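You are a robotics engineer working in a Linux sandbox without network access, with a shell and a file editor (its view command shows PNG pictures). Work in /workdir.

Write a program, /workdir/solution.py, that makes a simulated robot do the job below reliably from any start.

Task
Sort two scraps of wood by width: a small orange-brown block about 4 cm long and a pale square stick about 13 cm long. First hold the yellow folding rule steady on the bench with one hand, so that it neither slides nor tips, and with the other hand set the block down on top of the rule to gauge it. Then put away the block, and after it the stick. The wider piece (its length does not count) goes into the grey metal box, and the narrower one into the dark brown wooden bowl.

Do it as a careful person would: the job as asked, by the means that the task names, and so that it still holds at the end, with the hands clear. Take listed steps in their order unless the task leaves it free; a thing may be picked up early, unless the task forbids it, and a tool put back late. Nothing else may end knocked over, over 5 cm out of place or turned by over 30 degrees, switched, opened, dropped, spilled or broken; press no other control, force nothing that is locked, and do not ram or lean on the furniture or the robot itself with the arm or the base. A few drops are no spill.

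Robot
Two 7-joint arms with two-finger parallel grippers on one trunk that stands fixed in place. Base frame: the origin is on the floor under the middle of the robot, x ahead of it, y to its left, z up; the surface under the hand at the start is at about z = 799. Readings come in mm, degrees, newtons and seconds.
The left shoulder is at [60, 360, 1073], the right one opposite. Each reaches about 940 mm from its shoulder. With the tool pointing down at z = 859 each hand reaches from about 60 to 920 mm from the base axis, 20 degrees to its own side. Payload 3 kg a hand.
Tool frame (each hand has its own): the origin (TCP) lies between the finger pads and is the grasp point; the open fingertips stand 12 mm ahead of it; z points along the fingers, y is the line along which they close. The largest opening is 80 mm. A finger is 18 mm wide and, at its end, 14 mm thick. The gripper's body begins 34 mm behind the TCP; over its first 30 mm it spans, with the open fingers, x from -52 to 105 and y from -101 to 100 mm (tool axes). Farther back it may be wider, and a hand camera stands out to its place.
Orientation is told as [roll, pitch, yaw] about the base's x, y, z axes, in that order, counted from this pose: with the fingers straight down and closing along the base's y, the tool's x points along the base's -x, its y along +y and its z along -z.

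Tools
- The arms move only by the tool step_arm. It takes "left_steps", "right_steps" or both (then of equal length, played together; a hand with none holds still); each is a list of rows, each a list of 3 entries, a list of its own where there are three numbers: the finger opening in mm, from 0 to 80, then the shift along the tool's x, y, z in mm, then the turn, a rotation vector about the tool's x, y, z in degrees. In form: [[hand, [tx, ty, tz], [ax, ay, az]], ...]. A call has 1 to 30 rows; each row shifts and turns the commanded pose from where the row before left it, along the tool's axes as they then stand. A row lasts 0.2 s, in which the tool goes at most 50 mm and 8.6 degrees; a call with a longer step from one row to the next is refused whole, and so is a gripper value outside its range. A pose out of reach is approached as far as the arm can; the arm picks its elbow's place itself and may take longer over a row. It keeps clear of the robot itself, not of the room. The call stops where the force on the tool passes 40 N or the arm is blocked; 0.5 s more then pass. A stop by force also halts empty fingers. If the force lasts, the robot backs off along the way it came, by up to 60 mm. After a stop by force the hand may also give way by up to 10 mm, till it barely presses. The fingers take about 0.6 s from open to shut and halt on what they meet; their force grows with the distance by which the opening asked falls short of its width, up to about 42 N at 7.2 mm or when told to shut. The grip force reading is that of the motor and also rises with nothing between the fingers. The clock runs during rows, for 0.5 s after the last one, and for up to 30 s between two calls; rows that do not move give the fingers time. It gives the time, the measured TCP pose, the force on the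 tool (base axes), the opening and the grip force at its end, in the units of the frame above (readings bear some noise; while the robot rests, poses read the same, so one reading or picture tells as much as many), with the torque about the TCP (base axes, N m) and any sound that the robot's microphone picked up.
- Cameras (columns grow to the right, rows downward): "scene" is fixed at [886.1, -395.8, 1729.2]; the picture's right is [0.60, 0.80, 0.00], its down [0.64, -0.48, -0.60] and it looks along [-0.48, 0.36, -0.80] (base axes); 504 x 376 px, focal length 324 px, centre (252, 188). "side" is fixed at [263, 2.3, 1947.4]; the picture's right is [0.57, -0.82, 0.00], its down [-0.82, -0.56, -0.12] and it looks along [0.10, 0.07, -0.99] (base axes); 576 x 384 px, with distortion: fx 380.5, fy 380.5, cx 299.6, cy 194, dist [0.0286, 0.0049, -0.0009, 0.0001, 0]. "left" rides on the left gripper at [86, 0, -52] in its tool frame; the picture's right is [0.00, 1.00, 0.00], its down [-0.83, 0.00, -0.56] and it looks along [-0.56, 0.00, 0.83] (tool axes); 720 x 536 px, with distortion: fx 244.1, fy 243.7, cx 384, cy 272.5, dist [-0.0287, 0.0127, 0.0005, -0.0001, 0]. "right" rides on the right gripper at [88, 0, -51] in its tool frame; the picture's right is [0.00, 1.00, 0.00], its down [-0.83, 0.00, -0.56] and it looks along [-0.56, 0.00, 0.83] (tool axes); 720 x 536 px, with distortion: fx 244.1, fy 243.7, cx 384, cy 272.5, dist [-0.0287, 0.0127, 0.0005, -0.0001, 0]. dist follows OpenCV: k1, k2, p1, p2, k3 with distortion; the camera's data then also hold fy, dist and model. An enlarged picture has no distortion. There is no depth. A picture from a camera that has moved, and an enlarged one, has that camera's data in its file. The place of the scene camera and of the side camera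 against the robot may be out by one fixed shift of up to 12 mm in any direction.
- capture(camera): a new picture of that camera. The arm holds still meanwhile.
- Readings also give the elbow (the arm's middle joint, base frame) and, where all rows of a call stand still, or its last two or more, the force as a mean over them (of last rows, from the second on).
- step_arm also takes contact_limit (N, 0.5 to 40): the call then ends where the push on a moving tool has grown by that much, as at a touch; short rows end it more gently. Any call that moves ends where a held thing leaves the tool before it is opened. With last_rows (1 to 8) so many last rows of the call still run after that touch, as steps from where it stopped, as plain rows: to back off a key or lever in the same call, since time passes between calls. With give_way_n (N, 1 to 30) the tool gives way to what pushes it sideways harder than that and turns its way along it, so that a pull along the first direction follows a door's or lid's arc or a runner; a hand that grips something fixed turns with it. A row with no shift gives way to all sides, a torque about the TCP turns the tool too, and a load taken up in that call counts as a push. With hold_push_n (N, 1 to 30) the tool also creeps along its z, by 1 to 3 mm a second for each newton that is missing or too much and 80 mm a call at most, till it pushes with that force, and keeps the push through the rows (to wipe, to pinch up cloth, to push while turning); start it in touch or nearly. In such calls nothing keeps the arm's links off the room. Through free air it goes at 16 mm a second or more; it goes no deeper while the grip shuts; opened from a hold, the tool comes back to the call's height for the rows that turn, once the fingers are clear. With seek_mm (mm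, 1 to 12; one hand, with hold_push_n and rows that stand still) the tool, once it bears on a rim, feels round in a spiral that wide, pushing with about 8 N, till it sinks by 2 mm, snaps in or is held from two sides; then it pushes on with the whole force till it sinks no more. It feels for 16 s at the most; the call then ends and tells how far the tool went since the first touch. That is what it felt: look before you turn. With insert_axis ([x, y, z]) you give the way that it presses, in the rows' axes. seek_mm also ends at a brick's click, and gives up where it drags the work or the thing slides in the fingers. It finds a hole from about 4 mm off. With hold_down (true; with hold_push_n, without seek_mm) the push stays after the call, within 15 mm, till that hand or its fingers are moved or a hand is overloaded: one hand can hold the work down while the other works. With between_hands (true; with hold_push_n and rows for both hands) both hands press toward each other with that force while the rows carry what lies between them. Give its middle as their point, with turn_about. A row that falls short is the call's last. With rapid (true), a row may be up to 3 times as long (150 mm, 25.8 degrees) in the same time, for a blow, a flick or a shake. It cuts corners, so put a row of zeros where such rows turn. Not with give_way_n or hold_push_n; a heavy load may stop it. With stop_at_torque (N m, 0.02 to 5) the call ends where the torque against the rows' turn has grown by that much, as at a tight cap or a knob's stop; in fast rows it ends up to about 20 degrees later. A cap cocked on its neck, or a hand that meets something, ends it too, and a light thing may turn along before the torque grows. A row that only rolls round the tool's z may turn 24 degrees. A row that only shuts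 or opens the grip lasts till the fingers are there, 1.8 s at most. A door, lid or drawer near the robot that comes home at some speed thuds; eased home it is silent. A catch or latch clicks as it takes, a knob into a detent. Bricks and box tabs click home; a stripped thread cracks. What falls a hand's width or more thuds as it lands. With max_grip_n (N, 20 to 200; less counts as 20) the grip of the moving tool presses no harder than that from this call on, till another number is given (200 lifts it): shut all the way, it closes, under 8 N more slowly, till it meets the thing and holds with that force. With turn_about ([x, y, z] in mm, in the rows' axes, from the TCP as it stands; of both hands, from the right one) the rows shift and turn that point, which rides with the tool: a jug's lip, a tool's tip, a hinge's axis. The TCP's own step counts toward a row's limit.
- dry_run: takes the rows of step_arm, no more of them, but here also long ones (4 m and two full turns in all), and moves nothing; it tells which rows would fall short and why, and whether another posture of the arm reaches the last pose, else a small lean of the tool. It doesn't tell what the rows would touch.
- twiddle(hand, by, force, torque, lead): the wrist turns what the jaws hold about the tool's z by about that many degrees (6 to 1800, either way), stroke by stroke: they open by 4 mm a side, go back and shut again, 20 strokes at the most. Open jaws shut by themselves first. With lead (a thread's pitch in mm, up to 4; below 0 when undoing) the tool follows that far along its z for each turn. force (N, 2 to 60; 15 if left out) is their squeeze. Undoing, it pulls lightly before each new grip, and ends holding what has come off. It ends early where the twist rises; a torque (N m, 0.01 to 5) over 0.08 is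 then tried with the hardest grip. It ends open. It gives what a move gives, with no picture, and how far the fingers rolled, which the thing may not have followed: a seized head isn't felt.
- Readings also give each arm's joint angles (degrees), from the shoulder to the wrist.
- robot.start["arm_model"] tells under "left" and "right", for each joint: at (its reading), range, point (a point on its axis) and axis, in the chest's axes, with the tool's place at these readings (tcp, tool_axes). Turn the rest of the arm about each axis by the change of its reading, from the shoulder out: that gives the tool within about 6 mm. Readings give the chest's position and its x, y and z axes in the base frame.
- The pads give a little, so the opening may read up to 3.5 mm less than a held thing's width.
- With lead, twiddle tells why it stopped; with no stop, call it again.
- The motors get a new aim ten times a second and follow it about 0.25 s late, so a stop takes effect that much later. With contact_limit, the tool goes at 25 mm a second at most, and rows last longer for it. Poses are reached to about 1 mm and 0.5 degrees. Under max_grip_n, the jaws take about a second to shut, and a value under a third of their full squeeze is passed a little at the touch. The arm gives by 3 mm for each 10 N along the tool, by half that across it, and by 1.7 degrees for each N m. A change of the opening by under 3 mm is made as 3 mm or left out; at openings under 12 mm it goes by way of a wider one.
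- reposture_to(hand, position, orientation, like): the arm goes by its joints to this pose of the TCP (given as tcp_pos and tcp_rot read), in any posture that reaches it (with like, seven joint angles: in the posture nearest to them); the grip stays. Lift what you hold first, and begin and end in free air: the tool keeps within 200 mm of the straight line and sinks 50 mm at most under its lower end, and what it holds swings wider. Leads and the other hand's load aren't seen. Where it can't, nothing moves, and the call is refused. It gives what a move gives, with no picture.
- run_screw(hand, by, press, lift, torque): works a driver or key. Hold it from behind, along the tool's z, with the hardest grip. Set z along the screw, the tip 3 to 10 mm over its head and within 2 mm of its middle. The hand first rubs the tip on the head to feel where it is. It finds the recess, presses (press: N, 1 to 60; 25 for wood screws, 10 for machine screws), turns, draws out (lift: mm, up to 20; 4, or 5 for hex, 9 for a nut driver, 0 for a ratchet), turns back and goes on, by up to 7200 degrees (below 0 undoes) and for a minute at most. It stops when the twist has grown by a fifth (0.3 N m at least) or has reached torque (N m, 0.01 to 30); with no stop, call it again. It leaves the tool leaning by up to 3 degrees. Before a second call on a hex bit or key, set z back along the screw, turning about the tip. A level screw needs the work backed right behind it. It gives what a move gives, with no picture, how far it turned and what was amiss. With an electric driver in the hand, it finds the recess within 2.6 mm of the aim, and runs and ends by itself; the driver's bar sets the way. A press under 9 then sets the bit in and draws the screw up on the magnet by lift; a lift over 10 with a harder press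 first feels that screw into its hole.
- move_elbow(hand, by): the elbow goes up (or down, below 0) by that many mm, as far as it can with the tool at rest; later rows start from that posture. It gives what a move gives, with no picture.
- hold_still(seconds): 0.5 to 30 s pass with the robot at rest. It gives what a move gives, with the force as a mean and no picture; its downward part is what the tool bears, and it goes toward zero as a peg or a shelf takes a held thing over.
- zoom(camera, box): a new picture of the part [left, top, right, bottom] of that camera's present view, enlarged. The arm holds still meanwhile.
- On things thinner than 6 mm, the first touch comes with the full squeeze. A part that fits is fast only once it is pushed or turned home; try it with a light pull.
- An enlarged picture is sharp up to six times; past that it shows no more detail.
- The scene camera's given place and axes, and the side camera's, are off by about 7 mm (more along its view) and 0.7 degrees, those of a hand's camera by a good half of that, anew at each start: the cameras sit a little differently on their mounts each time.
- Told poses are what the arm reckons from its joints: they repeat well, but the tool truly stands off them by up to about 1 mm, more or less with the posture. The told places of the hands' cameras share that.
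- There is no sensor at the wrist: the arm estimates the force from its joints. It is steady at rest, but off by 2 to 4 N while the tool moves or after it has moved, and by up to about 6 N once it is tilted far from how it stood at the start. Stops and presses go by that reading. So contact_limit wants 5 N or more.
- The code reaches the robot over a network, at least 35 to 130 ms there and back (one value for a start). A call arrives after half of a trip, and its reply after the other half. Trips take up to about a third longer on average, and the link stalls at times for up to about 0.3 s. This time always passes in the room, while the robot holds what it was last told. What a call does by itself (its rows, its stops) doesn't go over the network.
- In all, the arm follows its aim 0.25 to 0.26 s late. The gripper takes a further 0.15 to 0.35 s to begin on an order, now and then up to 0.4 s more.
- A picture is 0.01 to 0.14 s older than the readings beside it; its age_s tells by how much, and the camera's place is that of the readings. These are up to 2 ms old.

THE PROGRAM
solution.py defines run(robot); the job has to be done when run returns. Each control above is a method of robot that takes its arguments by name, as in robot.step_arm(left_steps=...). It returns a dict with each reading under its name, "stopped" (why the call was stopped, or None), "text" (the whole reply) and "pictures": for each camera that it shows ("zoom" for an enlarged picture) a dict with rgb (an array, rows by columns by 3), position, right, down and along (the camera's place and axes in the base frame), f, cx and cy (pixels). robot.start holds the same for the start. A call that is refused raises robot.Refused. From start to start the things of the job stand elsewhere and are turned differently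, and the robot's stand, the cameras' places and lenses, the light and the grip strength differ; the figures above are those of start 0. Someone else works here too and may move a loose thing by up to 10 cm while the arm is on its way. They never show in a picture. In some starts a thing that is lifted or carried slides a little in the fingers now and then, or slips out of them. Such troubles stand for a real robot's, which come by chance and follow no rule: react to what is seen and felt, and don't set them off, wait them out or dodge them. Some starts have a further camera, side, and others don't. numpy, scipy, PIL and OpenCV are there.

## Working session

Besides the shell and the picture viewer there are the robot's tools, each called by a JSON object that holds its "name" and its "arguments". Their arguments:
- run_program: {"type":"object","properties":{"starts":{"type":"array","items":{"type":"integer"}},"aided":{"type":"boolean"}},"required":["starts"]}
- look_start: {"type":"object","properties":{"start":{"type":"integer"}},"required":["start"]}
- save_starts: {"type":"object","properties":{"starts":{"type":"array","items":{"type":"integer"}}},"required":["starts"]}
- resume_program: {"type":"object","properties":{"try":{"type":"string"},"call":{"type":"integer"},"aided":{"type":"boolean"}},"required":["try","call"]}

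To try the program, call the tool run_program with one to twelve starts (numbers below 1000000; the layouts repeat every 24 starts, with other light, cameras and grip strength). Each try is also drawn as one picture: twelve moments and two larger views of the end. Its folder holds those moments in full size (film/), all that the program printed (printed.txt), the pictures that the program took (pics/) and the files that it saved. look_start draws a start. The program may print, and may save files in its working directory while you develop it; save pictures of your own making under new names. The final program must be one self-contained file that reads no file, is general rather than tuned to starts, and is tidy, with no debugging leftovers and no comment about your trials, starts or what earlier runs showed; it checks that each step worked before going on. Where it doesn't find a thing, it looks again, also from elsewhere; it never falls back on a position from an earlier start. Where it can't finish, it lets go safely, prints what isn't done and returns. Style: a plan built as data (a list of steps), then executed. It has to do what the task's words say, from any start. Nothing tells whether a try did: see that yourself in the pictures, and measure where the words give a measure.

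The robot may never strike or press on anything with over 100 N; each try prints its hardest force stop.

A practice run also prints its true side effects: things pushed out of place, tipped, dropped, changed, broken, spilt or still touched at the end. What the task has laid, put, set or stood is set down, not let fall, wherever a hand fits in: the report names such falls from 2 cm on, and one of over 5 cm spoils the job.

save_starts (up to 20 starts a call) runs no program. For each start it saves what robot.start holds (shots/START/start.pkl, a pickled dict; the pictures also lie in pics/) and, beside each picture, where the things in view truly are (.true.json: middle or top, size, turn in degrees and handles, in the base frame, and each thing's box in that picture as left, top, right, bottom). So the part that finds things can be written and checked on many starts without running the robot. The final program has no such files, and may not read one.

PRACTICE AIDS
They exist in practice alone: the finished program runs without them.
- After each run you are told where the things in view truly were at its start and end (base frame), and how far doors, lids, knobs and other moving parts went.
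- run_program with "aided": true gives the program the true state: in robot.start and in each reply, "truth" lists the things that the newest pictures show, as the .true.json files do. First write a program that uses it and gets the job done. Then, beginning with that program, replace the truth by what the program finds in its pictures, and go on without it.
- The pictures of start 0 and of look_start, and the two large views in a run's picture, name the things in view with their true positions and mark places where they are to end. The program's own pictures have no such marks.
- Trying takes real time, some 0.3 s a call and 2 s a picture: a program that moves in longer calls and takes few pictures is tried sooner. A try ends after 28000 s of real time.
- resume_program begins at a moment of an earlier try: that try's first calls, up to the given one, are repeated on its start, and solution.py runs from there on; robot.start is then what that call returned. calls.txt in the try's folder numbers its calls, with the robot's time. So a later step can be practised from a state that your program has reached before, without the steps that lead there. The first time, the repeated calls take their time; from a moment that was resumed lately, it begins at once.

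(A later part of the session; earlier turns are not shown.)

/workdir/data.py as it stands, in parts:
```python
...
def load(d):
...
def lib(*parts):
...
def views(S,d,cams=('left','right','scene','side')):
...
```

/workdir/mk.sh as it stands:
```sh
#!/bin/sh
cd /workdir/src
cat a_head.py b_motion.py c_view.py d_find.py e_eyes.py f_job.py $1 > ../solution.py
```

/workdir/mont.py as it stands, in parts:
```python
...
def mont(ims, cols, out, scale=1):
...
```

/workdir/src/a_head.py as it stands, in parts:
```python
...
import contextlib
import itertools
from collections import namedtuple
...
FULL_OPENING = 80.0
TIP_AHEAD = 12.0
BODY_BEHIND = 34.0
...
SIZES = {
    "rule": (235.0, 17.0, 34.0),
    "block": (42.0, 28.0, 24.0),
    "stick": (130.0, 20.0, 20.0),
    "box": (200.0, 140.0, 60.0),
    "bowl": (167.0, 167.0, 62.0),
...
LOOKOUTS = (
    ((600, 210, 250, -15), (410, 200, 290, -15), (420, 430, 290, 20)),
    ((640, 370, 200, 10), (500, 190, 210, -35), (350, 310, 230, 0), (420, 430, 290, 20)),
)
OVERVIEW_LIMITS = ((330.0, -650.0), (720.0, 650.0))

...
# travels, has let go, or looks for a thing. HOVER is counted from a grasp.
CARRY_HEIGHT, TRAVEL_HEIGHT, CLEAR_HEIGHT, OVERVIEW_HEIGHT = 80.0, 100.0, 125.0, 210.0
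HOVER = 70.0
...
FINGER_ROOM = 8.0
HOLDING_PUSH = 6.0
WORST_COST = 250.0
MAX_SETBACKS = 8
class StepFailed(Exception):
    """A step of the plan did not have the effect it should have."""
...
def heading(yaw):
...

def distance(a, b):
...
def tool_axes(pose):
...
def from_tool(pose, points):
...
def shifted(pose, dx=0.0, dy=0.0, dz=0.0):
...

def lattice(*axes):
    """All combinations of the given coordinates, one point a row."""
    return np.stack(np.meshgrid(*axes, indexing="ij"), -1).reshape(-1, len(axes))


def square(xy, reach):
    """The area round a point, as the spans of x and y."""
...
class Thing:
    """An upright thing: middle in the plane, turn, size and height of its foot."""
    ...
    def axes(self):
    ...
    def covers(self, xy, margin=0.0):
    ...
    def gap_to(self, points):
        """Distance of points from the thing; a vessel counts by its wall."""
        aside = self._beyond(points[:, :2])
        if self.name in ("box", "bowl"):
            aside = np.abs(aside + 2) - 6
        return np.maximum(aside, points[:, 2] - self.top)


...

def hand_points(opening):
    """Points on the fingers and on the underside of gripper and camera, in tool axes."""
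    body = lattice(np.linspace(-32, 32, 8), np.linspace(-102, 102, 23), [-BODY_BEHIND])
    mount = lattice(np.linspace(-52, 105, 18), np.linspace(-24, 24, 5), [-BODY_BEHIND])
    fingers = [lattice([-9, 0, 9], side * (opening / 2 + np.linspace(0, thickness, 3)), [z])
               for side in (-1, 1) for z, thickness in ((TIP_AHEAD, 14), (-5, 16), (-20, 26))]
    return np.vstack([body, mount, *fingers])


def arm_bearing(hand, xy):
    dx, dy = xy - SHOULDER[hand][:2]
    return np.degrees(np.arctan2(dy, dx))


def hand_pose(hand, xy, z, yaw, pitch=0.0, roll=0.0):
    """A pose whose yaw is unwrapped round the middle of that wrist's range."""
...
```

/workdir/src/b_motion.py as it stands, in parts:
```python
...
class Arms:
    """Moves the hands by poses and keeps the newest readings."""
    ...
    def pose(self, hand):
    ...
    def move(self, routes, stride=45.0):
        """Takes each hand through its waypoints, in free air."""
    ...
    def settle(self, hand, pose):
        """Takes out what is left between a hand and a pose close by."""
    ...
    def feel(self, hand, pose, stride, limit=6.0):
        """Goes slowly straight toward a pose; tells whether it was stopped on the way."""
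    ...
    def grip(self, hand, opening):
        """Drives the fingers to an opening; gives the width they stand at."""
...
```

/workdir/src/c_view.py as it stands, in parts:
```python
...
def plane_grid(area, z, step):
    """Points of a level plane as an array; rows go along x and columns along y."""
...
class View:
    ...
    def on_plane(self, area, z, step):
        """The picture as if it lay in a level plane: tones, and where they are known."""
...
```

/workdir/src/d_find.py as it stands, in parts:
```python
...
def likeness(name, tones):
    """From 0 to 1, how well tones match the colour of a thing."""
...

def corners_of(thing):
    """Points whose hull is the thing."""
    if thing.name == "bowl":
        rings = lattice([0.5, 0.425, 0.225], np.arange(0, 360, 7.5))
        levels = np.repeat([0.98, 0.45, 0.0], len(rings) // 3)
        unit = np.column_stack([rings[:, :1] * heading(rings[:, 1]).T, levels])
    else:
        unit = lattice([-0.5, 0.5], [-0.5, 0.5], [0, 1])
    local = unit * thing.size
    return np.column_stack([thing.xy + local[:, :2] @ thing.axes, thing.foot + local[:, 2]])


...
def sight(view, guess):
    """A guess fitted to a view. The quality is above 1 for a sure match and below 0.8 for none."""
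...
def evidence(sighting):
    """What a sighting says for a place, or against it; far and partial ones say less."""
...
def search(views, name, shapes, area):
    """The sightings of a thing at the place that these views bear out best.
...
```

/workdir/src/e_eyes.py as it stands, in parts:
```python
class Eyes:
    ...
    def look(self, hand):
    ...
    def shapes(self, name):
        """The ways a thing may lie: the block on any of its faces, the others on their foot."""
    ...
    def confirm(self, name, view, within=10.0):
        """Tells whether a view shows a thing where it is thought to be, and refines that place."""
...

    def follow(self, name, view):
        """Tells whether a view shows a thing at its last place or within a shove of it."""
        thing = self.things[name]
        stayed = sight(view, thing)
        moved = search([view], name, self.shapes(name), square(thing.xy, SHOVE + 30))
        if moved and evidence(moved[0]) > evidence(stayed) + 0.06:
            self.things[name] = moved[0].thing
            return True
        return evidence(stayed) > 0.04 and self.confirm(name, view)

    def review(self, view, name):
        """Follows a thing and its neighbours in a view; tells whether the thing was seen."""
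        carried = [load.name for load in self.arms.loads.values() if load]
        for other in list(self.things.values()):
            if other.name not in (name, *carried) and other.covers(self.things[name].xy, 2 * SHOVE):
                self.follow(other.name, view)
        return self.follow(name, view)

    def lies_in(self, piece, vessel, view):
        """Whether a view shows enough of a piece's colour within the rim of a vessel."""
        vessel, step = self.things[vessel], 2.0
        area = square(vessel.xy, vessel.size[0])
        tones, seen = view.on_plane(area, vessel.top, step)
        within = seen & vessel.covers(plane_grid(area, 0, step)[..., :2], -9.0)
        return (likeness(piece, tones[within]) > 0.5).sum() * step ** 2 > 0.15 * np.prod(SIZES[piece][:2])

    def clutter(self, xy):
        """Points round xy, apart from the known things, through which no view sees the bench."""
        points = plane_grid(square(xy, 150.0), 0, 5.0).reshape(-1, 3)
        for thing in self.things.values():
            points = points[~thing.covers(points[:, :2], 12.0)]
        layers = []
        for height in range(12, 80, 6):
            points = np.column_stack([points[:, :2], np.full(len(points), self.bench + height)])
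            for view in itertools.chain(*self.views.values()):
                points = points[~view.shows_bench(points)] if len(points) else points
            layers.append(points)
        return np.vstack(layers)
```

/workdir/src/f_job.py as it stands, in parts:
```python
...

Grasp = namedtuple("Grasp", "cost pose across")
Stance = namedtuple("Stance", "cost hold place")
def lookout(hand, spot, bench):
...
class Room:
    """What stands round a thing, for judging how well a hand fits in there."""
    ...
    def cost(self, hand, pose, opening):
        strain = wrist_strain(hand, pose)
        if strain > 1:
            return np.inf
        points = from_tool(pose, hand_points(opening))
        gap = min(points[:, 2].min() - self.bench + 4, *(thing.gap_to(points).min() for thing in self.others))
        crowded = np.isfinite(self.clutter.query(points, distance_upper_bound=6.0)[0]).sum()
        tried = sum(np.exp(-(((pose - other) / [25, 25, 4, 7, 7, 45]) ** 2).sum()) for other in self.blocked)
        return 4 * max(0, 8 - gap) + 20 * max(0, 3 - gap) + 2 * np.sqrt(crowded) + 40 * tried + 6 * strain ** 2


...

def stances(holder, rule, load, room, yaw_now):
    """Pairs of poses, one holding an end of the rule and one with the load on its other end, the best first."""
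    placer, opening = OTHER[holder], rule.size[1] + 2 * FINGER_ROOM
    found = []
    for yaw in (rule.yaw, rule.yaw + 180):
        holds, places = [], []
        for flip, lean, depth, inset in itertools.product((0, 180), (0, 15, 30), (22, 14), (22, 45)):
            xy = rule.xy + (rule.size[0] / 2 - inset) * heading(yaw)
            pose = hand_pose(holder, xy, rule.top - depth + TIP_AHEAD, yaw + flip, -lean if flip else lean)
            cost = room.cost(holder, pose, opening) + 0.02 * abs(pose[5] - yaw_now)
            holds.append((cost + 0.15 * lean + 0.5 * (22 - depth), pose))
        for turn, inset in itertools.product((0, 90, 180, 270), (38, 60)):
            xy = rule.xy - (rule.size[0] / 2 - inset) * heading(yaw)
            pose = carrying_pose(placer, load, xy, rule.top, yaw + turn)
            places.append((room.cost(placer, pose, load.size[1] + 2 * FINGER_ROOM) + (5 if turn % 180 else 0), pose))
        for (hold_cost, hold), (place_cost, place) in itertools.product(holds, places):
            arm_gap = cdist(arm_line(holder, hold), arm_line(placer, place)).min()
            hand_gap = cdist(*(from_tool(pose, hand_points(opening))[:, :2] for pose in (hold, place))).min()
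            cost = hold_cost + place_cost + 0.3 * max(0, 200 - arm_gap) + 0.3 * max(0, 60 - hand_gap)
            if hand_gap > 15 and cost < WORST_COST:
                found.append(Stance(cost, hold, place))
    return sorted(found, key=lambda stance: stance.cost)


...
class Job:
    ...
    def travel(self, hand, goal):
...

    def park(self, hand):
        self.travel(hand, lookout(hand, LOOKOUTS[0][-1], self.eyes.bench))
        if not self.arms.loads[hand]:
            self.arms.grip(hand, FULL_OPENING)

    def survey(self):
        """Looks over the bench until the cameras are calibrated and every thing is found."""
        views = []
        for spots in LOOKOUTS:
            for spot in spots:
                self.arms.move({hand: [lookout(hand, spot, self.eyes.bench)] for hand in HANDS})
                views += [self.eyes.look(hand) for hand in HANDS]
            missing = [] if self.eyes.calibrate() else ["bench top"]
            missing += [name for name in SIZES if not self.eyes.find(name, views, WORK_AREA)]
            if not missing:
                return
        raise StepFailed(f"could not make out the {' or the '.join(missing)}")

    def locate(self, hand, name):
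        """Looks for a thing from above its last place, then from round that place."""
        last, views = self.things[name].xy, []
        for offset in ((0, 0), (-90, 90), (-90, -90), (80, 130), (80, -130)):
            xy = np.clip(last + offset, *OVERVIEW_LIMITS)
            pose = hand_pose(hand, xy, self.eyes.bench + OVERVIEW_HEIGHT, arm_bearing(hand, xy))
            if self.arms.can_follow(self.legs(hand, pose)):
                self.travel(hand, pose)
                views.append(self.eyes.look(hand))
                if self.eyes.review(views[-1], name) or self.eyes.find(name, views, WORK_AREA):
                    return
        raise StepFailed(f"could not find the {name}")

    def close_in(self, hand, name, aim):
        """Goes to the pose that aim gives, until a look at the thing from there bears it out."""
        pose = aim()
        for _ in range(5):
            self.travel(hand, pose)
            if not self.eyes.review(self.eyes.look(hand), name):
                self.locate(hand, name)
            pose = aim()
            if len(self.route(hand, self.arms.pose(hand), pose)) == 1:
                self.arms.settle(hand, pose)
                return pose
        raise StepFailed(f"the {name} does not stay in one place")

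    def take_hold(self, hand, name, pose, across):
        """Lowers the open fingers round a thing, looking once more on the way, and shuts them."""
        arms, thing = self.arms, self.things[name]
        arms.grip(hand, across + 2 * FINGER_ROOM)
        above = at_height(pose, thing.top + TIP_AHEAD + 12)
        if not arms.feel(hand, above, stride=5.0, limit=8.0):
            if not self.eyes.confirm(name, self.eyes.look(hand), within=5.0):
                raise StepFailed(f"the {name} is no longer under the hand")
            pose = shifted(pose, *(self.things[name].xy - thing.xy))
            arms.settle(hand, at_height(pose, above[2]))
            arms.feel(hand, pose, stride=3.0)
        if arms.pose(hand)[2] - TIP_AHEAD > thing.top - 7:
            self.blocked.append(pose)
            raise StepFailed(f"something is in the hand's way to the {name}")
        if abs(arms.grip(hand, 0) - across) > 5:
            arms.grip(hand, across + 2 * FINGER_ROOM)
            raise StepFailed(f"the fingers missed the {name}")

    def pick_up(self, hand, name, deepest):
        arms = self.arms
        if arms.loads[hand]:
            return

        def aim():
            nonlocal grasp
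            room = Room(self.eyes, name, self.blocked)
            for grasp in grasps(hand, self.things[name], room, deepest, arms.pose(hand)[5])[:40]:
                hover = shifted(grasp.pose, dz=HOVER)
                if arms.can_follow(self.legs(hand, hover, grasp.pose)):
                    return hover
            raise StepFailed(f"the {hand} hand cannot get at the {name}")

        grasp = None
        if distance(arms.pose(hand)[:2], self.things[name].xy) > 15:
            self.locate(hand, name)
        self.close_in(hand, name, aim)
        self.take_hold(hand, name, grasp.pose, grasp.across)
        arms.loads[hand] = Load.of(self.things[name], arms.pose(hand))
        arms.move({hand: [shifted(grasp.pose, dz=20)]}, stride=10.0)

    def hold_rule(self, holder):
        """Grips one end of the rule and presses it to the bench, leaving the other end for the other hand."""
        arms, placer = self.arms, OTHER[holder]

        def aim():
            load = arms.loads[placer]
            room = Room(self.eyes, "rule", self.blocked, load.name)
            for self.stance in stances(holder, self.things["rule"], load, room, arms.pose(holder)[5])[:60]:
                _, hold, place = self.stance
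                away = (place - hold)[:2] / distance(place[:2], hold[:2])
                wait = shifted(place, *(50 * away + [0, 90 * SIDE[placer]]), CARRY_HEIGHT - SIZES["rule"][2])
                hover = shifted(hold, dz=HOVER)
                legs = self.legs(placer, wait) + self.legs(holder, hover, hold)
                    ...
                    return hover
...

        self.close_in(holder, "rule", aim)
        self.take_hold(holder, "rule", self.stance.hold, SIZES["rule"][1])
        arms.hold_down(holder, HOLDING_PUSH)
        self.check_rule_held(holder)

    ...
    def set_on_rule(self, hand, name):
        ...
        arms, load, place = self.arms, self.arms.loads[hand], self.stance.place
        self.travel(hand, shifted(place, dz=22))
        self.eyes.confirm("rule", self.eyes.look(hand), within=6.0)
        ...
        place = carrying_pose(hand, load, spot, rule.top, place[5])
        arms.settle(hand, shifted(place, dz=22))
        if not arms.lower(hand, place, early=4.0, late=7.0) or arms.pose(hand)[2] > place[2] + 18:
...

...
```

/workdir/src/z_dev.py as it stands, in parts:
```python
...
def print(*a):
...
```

```bash
cd /workdir && cut -c1-200 runs/005_start15/dev.txt
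```

```text
[9 t=7.1]   cal [ 0.1  5.9 -2.7  0.  -0.1 -0.1] 796.7 259 [795.0, 829.0]
[9 t=7.1]   cal [-1.2 -2.5 -2.9  0.2 -0.2 -0.3] 794.7 636 [795.0, 829.0]
[9 t=7.1]   search rule n 6 ev 1.04
[9 t=7.1]   find rule True err [ 1.8 -0.7] yaw 0.5 top 0.7 q 1.04 seen 0.33
[9 t=7.1]   search block n 4 ev 1.37
[9 t=7.1]   find block True err [ 1.6 -0.3] yaw -0.9 top 0.7 q 0.00 seen 0.00
[9 t=7.1]   search stick n 3 ev 0.60
[9 t=7.1]   find stick True err [-0.   1.4] yaw -0.7 top 0.7 q 1.16 seen 1.00
[9 t=7.1]   search box n 4 ev 1.47
[9 t=7.1]   find box True err [-1.1  1. ] yaw -0.0 top 0.7 q 0.00 seen 0.00
[9 t=7.1]   search bowl n 3 ev 1.17
[9 t=7.1]   find bowl True err [-1.3  0.4] yaw 0.0 top 0.7 q 1.41 seen 1.00
[12 t=25.1]   confirm rule True err [ 3.  -0.3] yaw 0.4 top 0.7 q 1.19 seen 0.46
[12 t=25.1]   follow rule True err [ 3.  -0.3] yaw 0.4 top 0.7 q 1.19 seen 0.46
[12 t=25.1]   follow box False err [-1.1  1. ] yaw -0.0 top 0.7 q 0.00 seen 0.00
[12 t=25.1]   confirm block True err [0.7 0.1] yaw 0.5 top 0.7 q 1.41 seen 1.00
[12 t=25.1]   follow block True err [0.7 0.1] yaw 0.5 top 0.7 q 1.41 seen 1.00
[12 t=25.1]   grasps 160 (0.2, [676.3, 88.0, 812.7, 0.0, 0.0, -15.5], 19.0)
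[15 t=27.7]   confirm rule False err [ 3.  -0.3] yaw 0.4 top 0.7 q 1.43 seen 0.37
[15 t=27.7]   follow rule False err [ 3.  -0.3] yaw 0.4 top 0.7 q 1.43 seen 0.37
[15 t=27.7]   follow box False err [-1.1  1. ] yaw -0.0 top 0.7 q 0.00 seen 0.00
[15 t=27.7]   confirm block True err [0.7 0.2] yaw 0.4 top 0.7 q 1.46 seen 1.00
[15 t=27.7]   follow block True err [0.7 0.2] yaw 0.4 top 0.7 q 1.46 seen 1.00
[15 t=27.7]   grasps 160 (0.0, [676.2, 88.0, 812.7, 0.0, 0.0, -15.6], 19.0)
[20 t=32.9]   confirm block True err [0.8 0.6] yaw 0.3 top 0.7 q 1.44 seen 1.00
[23 t=38.1]   took block [-0.7 -0.7  0.9 -0.1 -0.3 -0.2] 28.0
[24 t=39.7] OK pick_up left block 19.0 {'block': ([678.0, 87.0, 826.0], 165.0, 1)}
[24 t=39.7]   stances 97 (9.3, [574.0, -52.0, 820.0, 0.0, -15.0, 150.0], [421.0, 35.0, 848.0, 0.0, 0.0, -30.0])
[29 t=52.7]   confirm box True err [ 1.2 -1.1] yaw 1.3 top 0.7 q 1.22 seen 0.54
[29 t=52.7]   follow box True err [ 1.2 -1.1] yaw 1.3 top 0.7 q 1.22 seen 0.54
[29 t=52.7]   confirm rule True err [2.5 0.9] yaw 0.2 top 0.7 q 1.22 seen 1.00
[29 t=52.7]   follow rule True err [2.5 0.9] yaw 0.2 top 0.7 q 1.22 seen 1.00
[29 t=52.7]   stances 93 (5.8, [573.0, -53.0, 820.0, 0.0, -15.0, 150.0], [421.0, 34.0, 848.0, 0.0, 0.0, -30.0])
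[35 t=59.7]   confirm rule True err [0.4 0.7] yaw 0.2 top 0.7 q 1.10 seen 1.00
[39 t=66.1]   took rule [ 1.4 -1.1 -0.6  0.1  0.  -0.4] 16.8
[40 t=67.7]   hold_down [ 5.743e+02 -5.380e+01  8.190e+02  1.000e-01 -1.500e+01  1.498e+02] [0.0, 0.4, 5.9] [492.0, -6.0, 812.0]
[40 t=67.7] OK hold_rule right {'rule': ([492.0, -6.0, 812.0], 150.0, 0)}
[42 t=69.6]   confirm rule True err [-0.6 -0.2] yaw 0.0 top 0.7 q 0.97 seen 0.69
[45 t=74.7]    stop stopped in row 9 (left hand): touch
[46 t=75.8]   lower True [-0.5 -0.2  0.1  0.1  0.2  0. ]
[50 t=81.0]   confirm block True err [-0.8 -0.3] yaw 0.2 top 0.7 q 1.46 seen 1.00
[50 t=81.0] OK set_on_rule left block {'rule': ([492.0, -5.0, 812.0], 150.0, 0), 'block': ([422.0, 35.0, 841.0], 150.0, 0)}
[50 t=81.0]   grasps 160 (0.1, [421.2, 35.2, 852.7, 0.0, 0.0, -29.8], 13.0)
[53 t=82.2]   confirm rule True err [-0.6 -0.5] yaw 0.2 top 0.7 q 0.95 seen 1.00
[53 t=82.2]   follow rule True err [-0.6 -0.5] yaw 0.2 top 0.7 q 0.95 seen 1.00
[53 t=82.2]   confirm box False err [ 1.2 -1.1] yaw 1.3 top 0.7 q 1.40 seen 0.41
[53 t=82.2]   follow box False err [ 1.2 -1.1] yaw 1.3 top 0.7 q 1.40 seen 0.41
[53 t=82.2]   confirm block True err [-0.7 -0.3] yaw 0.0 top 0.7 q 1.47 seen 1.00
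[53 t=82.2]   follow block True err [-0.7 -0.3] yaw 0.0 top 0.7 q 1.47 seen 1.00
[53 t=82.2]   grasps 160 (0.1, [421.2, 35.2, 852.7, 0.0, 0.0, -30.0], 13.0)
[57 t=86.8]   confirm block True err [-0.6 -0.3] yaw 0.1 top 0.7 q 1.41 seen 1.00
[61 t=93.2]   took block [ 0.7 -0.9  0.2  0.  -0.3 -0.1] 27.2
[62 t=94.7] OK pick_up left block 13.0 {'block': ([422.0, 36.0, 861.0], 150.0, 1)}
[70 t=111.0]   follow rule False err [0.3 0. ] yaw 0.2 top 0.7 q 0.80 seen 1.00
[70 t=111.0]   confirm box True err [-0.2  0.4] yaw 0.5 top 0.7 q 1.38 seen 0.86
[70 t=111.0]   follow box True err [-0.2  0.4] yaw 0.5 top 0.7 q 1.38 seen 0.86
[75 t=120.9]    stop stopped in row 11 (left hand): touch
[76 t=122.0]   lower True [-0.9  0.3  0.2 -0.1  0.2  0.1]
[79 t=125.7] OK put_in left block box {'block': ([449.0, 227.0, 811.0], 166.0, 0), 'box': ([449.0, 227.0, 825.0], 75.0, 0)}
[84 t=132.4]   confirm bowl False err [-1.3  0.4] yaw 0.0 top 0.7 q 1.41 seen 0.42
[84 t=132.4]   follow bowl False err [-1.3  0.4] yaw 0.0 top 0.7 q 1.41 seen 0.42
[84 t=132.4]   confirm stick True err [0.2 0.6] yaw -0.2 top 0.7 q 1.16 seen 1.00
[84 t=132.4]   follow stick True err [0.2 0.6] yaw -0.2 top 0.7 q 1.16 seen 1.00
[84 t=132.4]   grasps 178 (42.4, [630.4, -394.7, 818.7, 14.0, 0.0, 83.8], 9.0)
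[86 t=138.1]    MOVED bowl [492.0, -445.0, 826.0] 0.0 -> [525.0, -403.0, 826.0] 0.0 tilt 0 [420.7, 430.0, 1085.2] [630.5, -394.6, 888.9]
[87 t=138.1]   follow bowl True err [ 0.2 -0.7] yaw 0.0 top 0.7 q 1.30 seen 0.82
[87 t=138.1]   confirm stick True err [-0.4  0.7] yaw -0.1 top 0.7 q 1.10 seen 1.00
[87 t=138.1]   follow stick True err [-0.4  0.7] yaw -0.1 top 0.7 q 1.10 seen 1.00
[87 t=138.1]   grasps 53 (217.0, [628.6, -411.2, 816.7, 7.0, 0.0, 83.9], 11.0)
[90 t=140.4]   confirm bowl True err [ 0.2 -0.8] yaw 0.0 top 0.7 q 1.28 seen 0.68
[90 t=140.4]   follow bowl True err [ 0.2 -0.8] yaw 0.0 top 0.7 q 1.28 seen 0.68
[90 t=140.4]   confirm stick True err [-0.4  0.6] yaw -0.3 top 0.7 q 1.11 seen 1.00
[90 t=140.4]   follow stick True err [-0.4  0.6] yaw -0.3 top 0.7 q 1.11 seen 1.00
[90 t=140.4]   grasps 52 (221.6, [628.6, -411.2, 816.7, 7.0, 0.0, 83.7], 11.0)
[95 t=146.9]    MOVED bowl [525.0, -403.0, 826.0] 0.0 -> [515.0, -402.0, 826.0] -1.0 tilt 0 [420.8, 429.9, 1085.1] [628.9, -411.7, 863.6]
[95 t=146.9]    stop stopped in row 7 (right hand): touch
[95 t=146.9] Could not pick up the stick: something is in the hand's way to the stick.
[102 t=159.7] OK recover {}
[105 t=162.2]   confirm bowl True err [0.  0.4] yaw 0.0 top 0.7 q 1.40 seen 0.54
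[105 t=162.2]   follow bowl True err [0.  0.4] yaw 0.0 top 0.7 q 1.40 seen 0.54
[105 t=162.2]   confirm stick True err [0.1 0.4] yaw -0.1 top 0.7 q 1.22 seen 1.00
[105 t=162.2]   follow stick True err [0.1 0.4] yaw -0.1 top 0.7 q 1.22 seen 1.00
[105 t=162.2]   grasps 73 (169.8, [633.8, -365.1, 812.7, 14.0, 0.0, 83.9], 15.0)
[108 t=167.8]   confirm bowl True err [ 0.7 -0.7] yaw 0.0 top 0.7 q 1.28 seen 0.48
[108 t=167.8]   follow bowl True err [ 0.7 -0.7] yaw 0.0 top 0.7 q 1.28 seen 0.48
[108 t=167.8]   confirm stick True err [-0.1  0.5] yaw -0.0 top 0.7 q 1.20 seen 1.00
[108 t=167.8]   follow stick True err [-0.1  0.5] yaw -0.0 top 0.7 q 1.20 seen 1.00
[108 t=167.8]   grasps 61 (163.4, [633.6, -365.2, 812.7, 14.0, 0.0, 84.0], 15.0)
[112 t=172.5]   confirm stick True err [-0.6  0.3] yaw -0.2 top 0.7 q 1.04 seen 1.00
[115 t=177.3]    stop stopped in row 10 (right hand): touch
[116 t=178.7]   took stick [-0.1 -0.1  1.9  0.3 -0.1  0. ] 19.2
[117 t=180.1] OK pick_up right stick 19.0 {'stick': ([629.0, -395.0, 826.0], 84.0, 16)}
[120 t=183.1]   confirm bowl True err [-0.9 -0.8] yaw 0.0 top 0.7 q 1.32 seen 0.78
[120 t=183.1]   follow bowl True err [-0.9 -0.8] yaw 0.0 top 0.7 q 1.32 seen 0.78
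[124 t=191.5]    stop stopped in row 18 (right hand): touch
[125 t=192.6]   lower True [ 0.   0.1 -3.6 -0.1  0.1  0.1]
[128 t=195.8] OK put_in right stick bowl {'stick': ([515.0, -402.0, 837.0], 46.0, 1), 'bowl': ([515.0, -402.0, 826.0], -1.0, 0)}
[130 t=201.0] Done: the block was gauged on the rule and both pieces are put away.
[130 t=201.0] cpu 22
```

```bash
cd /workdir && cat > src/x_exp.py <<'E'


def run(robot):
    import pickle
    arms = Arms(robot); out = []
    arms.move({"left": [np.array([500, 170, 1060, 0, -56, -90.])], "right": [np.array([500, -90, 1010, 0, 0, 0.])]})
    for yaw, op in ((0, 36), (90, 36), (90, 80)):
        arms.move({"right": [np.array([500, -90, 1010, 0, 0, yaw * 1.])]})
        arms.grip("right", op)
        out.append((robot.zoom(camera="left", box=[234, 150, 534, 374])["pictures"]["zoom"], arms.pose("left"), arms.pose("right"), op))
    pickle.dump(out, open("hand.pkl", "wb"))
E
./mk.sh x_exp.py
```

```text
(no output)
```

{"name": "run_program", "arguments": {"starts": [0], "aided": true}}

```text
start 0: the program ran to its end; ended at 18 s after 10 calls; force stops 0; side effects: none; picture: runs/006_start0/film.png
truly, at the start (base frame, mm): folding rule middle [398.0, 105.0, 816.0], turned 105.0 degrees; wood offcut middle [615.0, 299.0, 811.0], turned -146.0 degrees; offcut tray middle [376.0, 468.0, 829.0], turned -92.0 degrees; ash pen blank middle [730.0, -166.0, 809.0], turned 128.0 degrees; walnut bowl middle [492.0, -318.0, 830.0], turned 110.0 degrees; skew scraper middle [755.0, 327.0, 817.0], turned 89.0 degrees; banjo lock lever middle [897.0, 500.0, 938.0], turned to -0.0 degrees (shut 0.0, open 70.0)
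truly, at the end (base frame, mm): folding rule middle [398.0, 105.0, 816.0], turned 105.0 degrees; wood offcut middle [615.0, 299.0, 811.0], turned -146.0 degrees; offcut tray middle [376.0, 468.0, 829.0], turned -92.0 degrees; ash pen blank middle [730.0, -166.0, 809.0], turned 128.0 degrees; walnut bowl middle [492.0, -318.0, 830.0], turned 110.0 degrees; meter power button middle [718.0, -330.0, 822.0], slid to -0.0 (shut 0.0, open 2.0); skew scraper middle [755.0, 327.0, 817.0], turned 89.0 degrees; felt buffer middle [832.0, -182.0, 823.0], turned -89.0 degrees; moisture meter middle [759.0, -329.0, 810.0], turned 1.0 degrees; dovetail scraper middle [821.0, 288.0, 817.0], turned 92.0 degrees; pencil middle [852.0, 58.0, 803.0], turned 87.0 degrees
truly, parts that move: banjo lock lever turns from 0 (shut) to 70 (open) degrees: -0 at the start, -0 to -0 on the way, -0 at the end; meter power button slides from 0 (shut) to 2 (open) mm: -0 at the start, -0 to -0 on the way, -0 at the end
```

```bash
cd /workdir && cat > t11.py <<'E'
from data import *
from mont import mont
S=lib('a_head','c_view')
ims=[]
for pic,pl,pr,op in pickle.load(open('runs/006_start0/hand.pkl','rb')):
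    im=pic['rgb'].copy(); A=np.array([pic[k] for k in('right','down','along')])
    def pj(P):
        l=(S.from_tool(pr,P)-pic['position'])@A.T; return l[:,:2]/l[:,2:]*pic['f']+[pic['cx'],pic['cy']]
    for q in pj(S.hand_points(op)): cv2.circle(im,tuple(int(x) for x in q.round()),1,(255,0,255),-1)
    ims.append(im); print(im.shape,pic['position'],pic['f'],pr)
mont(ims,3,'v/m.png')
E
python t11.py
```

```text
(540, 720, 3) [ 499.8  262.6 1017.3] 577.6 [ 5.0000e+02 -8.9900e+01  1.0101e+03  0.0000e+00  0.0000e+00 -1.0000e-01]
(540, 720, 3) [ 499.8  262.5 1017.4] 577.6 [ 5.0010e+02 -8.9800e+01  1.0102e+03  1.0000e-01  1.0000e-01  9.0100e+01]
(540, 720, 3) [ 499.8  262.6 1017.3] 577.6 [ 4.9980e+02 -9.0000e+01  1.0098e+03 -1.0000e-01 -2.0000e-01  9.0000e+01]
```

View /workdir/v/m.png

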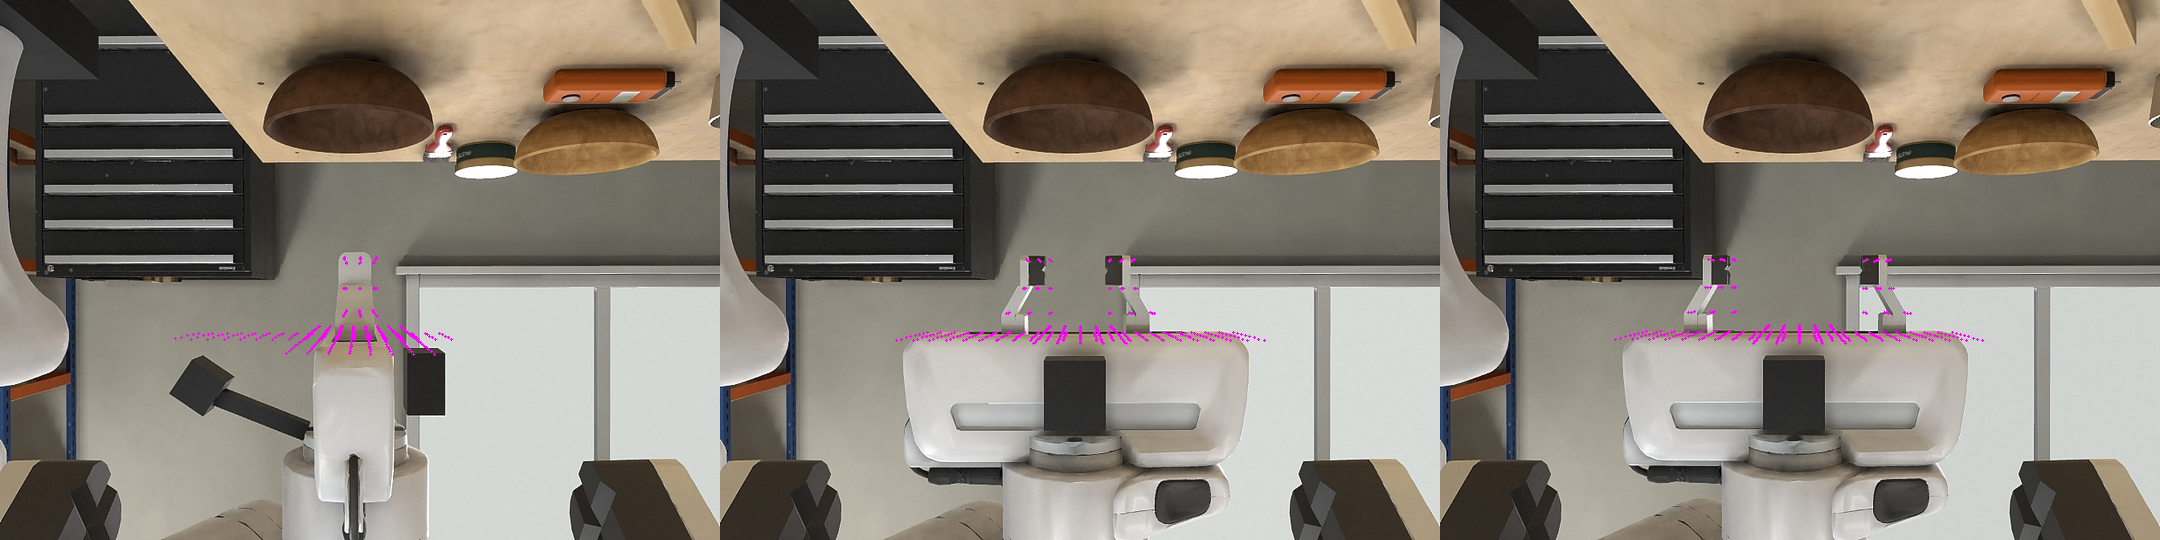

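```bash
cd /workdir && cat > ed.py <<'E'
def sub(p,*pairs):
    p='/workdir/src/'+p+'.py'; s=open(p).read()
    for a,b in zip(pairs[::2],pairs[1::2]):
        if isinstance(a,tuple):
            i=s.index(a[0]); j=s.index(a[1],i+1) if a[1] else len(s); s=s[:i]+b+s[j:]
        else:
            assert s.count(a)==1,(s.count(a),a); s=s.replace(a,b)
    open(p,'w').write(s)
E
python - <<'E'
from ed import sub
sub('a_head',"import itertools","import functools\nimport itertools",
("def hand_points","def arm_bearing"),'''@functools.cache
def hand_points(opening):
    """Points on the fingers and under gripper and camera, and on their way in, in tool axes."""
    body = lattice(np.linspace(-20, 20, 6), np.linspace(-102, 102, 27), [-BODY_BEHIND])
    fitting = lattice(np.linspace(-52, -28, 4), np.linspace(-18, 18, 5), [-40])
    camera = lattice(np.linspace(76, 112, 5), np.linspace(-46, 46, 11), [-40])
    fingers = [lattice([-10, 0, 10], side * (opening / 2 + np.linspace(0, thickness, 3)), [z])
               for side in (-1, 1) for z, thickness in ((TIP_AHEAD, 14), (-4, 15), (-13, 21), (-22, 26))]
    points = np.vstack([body, fitting, camera, *fingers])
    return np.vstack([points, points - [0, 0, 25]])


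''',
'''            aside = np.abs(aside + 2) - 6''','''            aside = np.abs(aside + 5) - 5''',
'''def lattice(''','''def drawn_back(pose, length):
    return shifted(pose, *(-length * tool_axes(pose)[:, 2]))


def lattice(''',
'''80.0, 100.0, 125.0, 210.0''','''80.0, 100.0, 125.0, 230.0''',
'''((330.0, -650.0), (720.0, 650.0))''','''((300.0, -650.0), (720.0, 650.0))
OVERVIEW_OFFSETS = ((-70, 0), (-130, 110), (-130, -110), (40, 130), (40, -130))''')
sub('f_job',
'''"cost pose across")''','''"cost pose across opening")''',
("        gap = min(points","        crowded"),'''        gap = min(points[:, 2].min() - self.bench, *(thing.gap_to(points).min() for thing in self.others))
''',
("        return 4 * max(0, 8","def stances"),'''        return 3 * max(0, 5 - gap) + 20 * max(0, 3 - gap) + 2 * np.sqrt(crowded) + 40 * tried + 6 * strain ** 2


def grasps(hand, piece, room, deepest, yaw_now):
    """The better ways to take a piece from above, the best first.

    Where room is short, the hand takes it off its middle, less deep, leaning or barely open.
    """
    length, width, height = piece.size
    deepest = min(deepest, height - 5)

    def awkwardness(way):
        turn, slide, depth, roll, slack = way
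        return 4 * bool(turn % 180) + 50 * abs(slide) + 1.5 * (deepest - depth) + 1.5 * abs(roll) + FINGER_ROOM - slack

    turns = range(0, 360, 90 if length + 2 * FINGER_ROOM < FULL_OPENING else 180)
    ways = itertools.product(turns, np.linspace(-0.36, 0.36, 7), np.linspace(deepest, 9, 4),
                             range(-21, 22, 7), (FINGER_ROOM, 3.5))
    found, bound = [], WORST_COST
    for way in sorted(ways, key=awkwardness):
        if awkwardness(way) > bound:
            break
        turn, slide, depth, roll, slack = way
        across, along = (length, width) if turn % 180 else (width, length)
        yaw = piece.yaw + turn
        pose = hand_pose(hand, piece.xy + slide * along * heading(yaw), piece.top - depth + TIP_AHEAD, yaw, roll=roll)
        cost = awkwardness(way) + room.cost(hand, pose, across + 2 * slack) + 0.02 * abs(pose[5] - yaw_now)
        found.append(Grasp(cost, pose, across, across + 2 * slack))
        bound = min(bound, cost + 15)
    return sorted((grasp for grasp in found if grasp.cost < bound), key=lambda grasp: grasp.cost)


''',
'''for offset in ((0, 0), (-90, 90), (-90, -90), (80, 130), (80, -130)):''','''for offset in OVERVIEW_OFFSETS:''',
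'''                if self.eyes.review(views[-1], name) or''','''                if name not in self.eyes.review(views[-1], name) or''',
'''        pose = aim()
        for _ in range(5):
            self.travel(hand, pose)
            if not self.eyes.review(self.eyes.look(hand), name):
                self.locate(hand, name)
''','''        pose, located = aim(), set()
        for _ in range(6):
            self.travel(hand, pose)
            for doubtful in self.eyes.review(self.eyes.look(hand), name):
                if doubtful == name or doubtful not in located:
                    self.locate(hand, doubtful)
                    located.add(doubtful)
''',
("    def take_hold","    def pick_up"),'''    def take_hold(self, hand, name, grasp):
        """Lowers the open fingers round a thing, looking once more on the way, and shuts them."""
        arms, thing, pose = self.arms, self.things[name], grasp.pose
        arms.grip(hand, grasp.opening)
        run_in = thing.top + TIP_AHEAD + 14 - pose[2]
        if not arms.feel(hand, drawn_back(pose, run_in), stride=5.0, limit=8.0):
            if not self.eyes.confirm(name, self.eyes.look(hand), within=5.0):
                raise StepFailed(f"the {name} is no longer under the hand")
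            pose = shifted(pose, *(self.things[name].xy - thing.xy))
            arms.settle(hand, drawn_back(pose, run_in))
            if not arms.feel(hand, pose, stride=3.0):
                arms.settle(hand, pose)
        if arms.pose(hand)[2] - TIP_AHEAD > thing.top - 7:
            self.blocked.append(pose)
            raise StepFailed(f"something is in the hand's way to the {name}")
        if abs(arms.grip(hand, 0) - grasp.across) > 6:
            arms.grip(hand, grasp.opening)
            raise StepFailed(f"the fingers missed the {name}")

''',
'''shifted(grasp.pose, dz=HOVER)''','''drawn_back(grasp.pose, HOVER)''',
'''name, grasp.pose, grasp.across)''','''name, grasp)''',
'''shifted(grasp.pose, dz=20)''','''drawn_back(grasp.pose, 20)''',
'''shifted(hold, dz=HOVER)''','''drawn_back(hold, HOVER)''',
'''        self.take_hold(holder, "rule", self.stance.hold, SIZES["rule"][1])
''','''        width = self.things["rule"].size[1]
        self.take_hold(holder, "rule", Grasp(self.stance.cost, self.stance.hold, width, width + 2 * FINGER_ROOM))
''',
'''        self.travel(hand, shifted(place, dz=22))''','''        self.travel(hand, shifted(place, dz=28))''',
'''        arms.settle(hand, shifted(place, dz=22))''','''        arms.settle(hand, shifted(place, dz=28))''',
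("    def park(","    def survey"),'''    def park(self, hand):
        if not self.arms.loads[hand]:
            self.arms.opening[hand] = FULL_OPENING
        self.travel(hand, lookout(hand, LOOKOUTS[0][-1], self.eyes.bench))

''')
sub('e_eyes',
("    def follow(","    def clutter"),'''    def follow(self, name, view):
        """Tells whether a view shows a thing at its last place or within a shove of it."""
        thing = self.things[name]
        stayed = sight(view, thing)
        moved = search([view], name, self.shapes(name), square(thing.xy, SHOVE + 30))
        if moved and evidence(moved[0]) > evidence(stayed) + 0.06:
            self.things[name] = moved[0].thing
            return True
        return evidence(stayed) > 0.04 and self.confirm(name, view)

    def review(self, view, name):
        """Follows a thing and its neighbours in a view.

        Gives those that need another look: the thing if it is not seen, and any
        vessel that shows near the hand without being made out.
        """
        carried = [load.name for load in self.arms.loads.values() if load]
        near = [thing for thing in self.things.values()
                if thing.name not in carried and thing.covers(self.things[name].xy, 3 * SHOVE)]
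        doubtful = []
        for thing in near:
            if not self.follow(thing.name, view):
                under_hand = replace(thing, xy=view.pose[:2], size=(250.0, 250.0, thing.size[2]))
                strays = ~thing.covers(coloured_spots(view, thing.name, under_hand), 25.0)
                if thing.name == name or (thing.name in VESSELS and strays.sum() > 150):
                    doubtful.append(thing.name)
        return doubtful

    def lies_in(self, piece, vessel, view):
        """Whether a view shows enough of a piece's colour within the rim of a vessel."""
        return len(coloured_spots(view, piece, self.things[vessel])) > 0.04 * np.prod(SIZES[piece][:2])

''')
sub('d_find','''def corners_of''','''def coloured_spots(view, name, region):
    """The spots, 2 mm apart and well within the top of a region, that are seen in a thing's colour."""
    area = square(region.xy, np.hypot(*region.size[:2]) / 2)
    tones, seen = view.on_plane(area, region.top, 2.0)
    spots = plane_grid(area, 0, 2.0)[seen & (likeness(name, tones) > 0.5), :2]
    return spots[region.covers(spots, -9.0)]


def corners_of''')
sub('a_head','''SHOVE =''','''VESSELS = ("box", "bowl")
SHOVE =''','''in ("box", "bowl"):''','''in VESSELS:''','WORST_COST = 250.0','WORST_COST = 200.0')
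sub('d_find','''in ("box", "bowl")''','in VESSELS')
E
cat > t12.py <<'E'
from data import *
import types,time
S=lib('a_head','b_motion','c_view','d_find','e_eyes','f_job')
np.set_printoptions(precision=1,suppress=True,linewidth=200)
rng=np.random.default_rng(0)
for piece,ves,hand,xy,deep in(('stick','bowl','right',(630,-250),19),('block','box','left',(620,150),19),('block','rule','left',(620,150),19),('stick','rule','right',(630,-150),19)):
  for g in(4,10,20):
    out=[];t0=time.time()
    for k in range(20):
        P=S.Thing(piece,np.array(xy,float),rng.uniform(0,180),S.SIZES[piece],800); d=S.heading(rng.uniform(90,270)); y=rng.uniform(0,180)
        pts=P.xy+(S.lattice(np.linspace(-.5,.5,30),np.linspace(-.5,.5,9))*P.size[:2])@P.axes
        for r in range(10,300):
            V=S.Thing(ves,P.xy+r*d,y,S.SIZES[ves],800)
            if not V.covers(pts,g).any(): break
        eyes=types.SimpleNamespace(bench=800,things={piece:P,ves:V},clutter=lambda xy:np.zeros((0,3)))
        G=S.grasps(hand,P,S.Room(eyes,piece,[]),deep,0)
        out.append((G[0].cost,V.gap_to(S.from_tool(G[0].pose,S.hand_points(G[0].opening))).min(),abs(G[0].pose[3]),S.distance(G[0].pose[:2],P.xy),P.top+12-G[0].pose[2]) if G else (999,-9,0,0,0))
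    out=np.array(out); print(piece,ves,g,'median',np.median(out,0),'worst',out[out[:,0].argmax()],'gap<1.5:',(out[:,1]<1.5).sum(),'%.1fs'%((time.time()-t0)/20))
E
export OMP_NUM_THREADS=1 OPENBLAS_NUM_THREADS=1; python t12.py
```

```text
stick bowl 4 median [22.8  6.   0.  31.2 15. ] worst [54.9  3.5 14.  31.2  9. ] gap<1.5: 0 0.1s
stick bowl 10 median [26.8  5.4  3.5 31.2 12. ] worst [79.6  2.2 14.  46.8  9. ] gap<1.5: 0 0.1s
stick bowl 20 median [ 9.4 20.1  0.   0.  15. ] worst [49.5  4.5 14.  31.2  9. ] gap<1.5: 0 0.0s
block box 4 median [25.7  3.7  0.   5.  12.3] worst [84.   1.   0.  10.1  9. ] gap<1.5: 1 0.1s
block box 10 median [27.5  4.3  3.5  0.  12.3] worst [59.3  5.1 14.  15.1 12.3] gap<1.5: 0 0.1s
block box 20 median [20.3  3.7  0.   0.  12.3] worst [54.6  3.2  7.  10.1 12.3] gap<1.5: 0 0.1s
block rule 4 median [ 7.1  5.   0.   2.5 19. ] worst [40.4  3.   0.  10.1  9. ] gap<1.5: 0 0.1s
block rule 10 median [ 5. 10.  0.  0. 19.] worst [21.   5.   0.   6.7 19. ] gap<1.5: 0 0.0s
block rule 20 median [ 3.  15.8  0.   0.  19. ] worst [ 6.9 17.   0.   0.  19. ] gap<1.5: 0 0.0s
stick rule 4 median [ 6.2  6.   0.   7.8 15. ] worst [132.1  -1.7   0.   46.8  15. ] gap<1.5: 3 0.0s
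stick rule 10 median [ 2. 17.  0.  0. 15.] worst [20.8  5.   0.  31.2 15. ] gap<1.5: 0 0.0s
stick rule 20 median [ 1.9 17.   0.   0.  15. ] worst [43.9  2.   0.   0.   9. ] gap<1.5: 0 0.0s
```

```bash
cd /workdir && ./mk.sh z_dev.py && python -c "import solution" && cat > sm.py <<'E'
import sys,glob,re,pickle,numpy as np
from scipy.spatial.transform import Rotation as Rot
for d in sorted(sum((glob.glob(a) for a in sys.argv[1:]),[]),key=lambda d:(d[:8],int(d.split('start')[1]))):
    L=open(d+'/dev.txt').read().split('\n'); T='\n'.join(L)
    cal=re.findall(r'cal \[.*?\] ([\d.]+) (\d+) \[?(\w+)',T); ev=re.findall(r'search \w+ n \d+ ev ([\d.]+)',T)
    print(d[5:],'bench',*[f"{c[0]}({c[1]})" for c in cal],cal[0][2] if cal else '','ev',*ev,L[-2].split(']')[0][1:],'DONE' if 'Done:' in T else '!!!!NOT DONE')
    last=None
    for l in L:
        if ' grasps ' in l or ' stances ' in l: last=l
        if ' took ' in l and float(re.search(r'\(([\d.]+),',last).group(1))>12: print('     ',last[:150])
        m=re.search(r'(confirm|find|follow) (\w+) True err \[\s*(\S+)\s+(\S+?)\s*\] yaw (\S+)',l)
        bad=m and m.group(1)!='confirm' and (np.hypot(float(m.group(3)),float(m.group(4)))>(7 if m.group(2) in('box','bowl','rule') else 3.5) or abs(float(m.group(5)))>4)
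        if bad or any(k in l for k in('MOVED','Could not','CRASH','Not done',' text ','Error','lower False')) or (' stop ' in l and 'touch' not in l): print('     ',l.replace('.0,',',').replace('.0]',']')[:190])
    last={}; sl=[]
    for e in pickle.load(open(d+'/log.pkl','rb')):
        st=e['state']
        for h in('left','right'):
            for n in('block','stick'):
                if n not in e['truth'] or e['call']=='dry_run': continue
                t=e['truth'][n]; o=(Rot.from_euler('xyz',st[h+'_tcp_rot'],degrees=True).as_matrix()@np.diag([-1.,1,-1])).T@(np.array(t['centre'])-st[h+'_tcp_pos'])
                if st[h+'_finger_force']>10 and 10<st[h+'_width']<50 and np.linalg.norm(o)<60:
                    if (h,n) in last and np.linalg.norm(o-last[h,n])>2: sl.append(f"{n}@{e['n']}/{st['clock']}s {(o-last[h,n]).round(0)} tilt{t['tilt']}")
                    last[h,n]=o
                else: last.pop((h,n),None)
    if sl: print('      slides',*sl)
E
```

```text
(no output)
```

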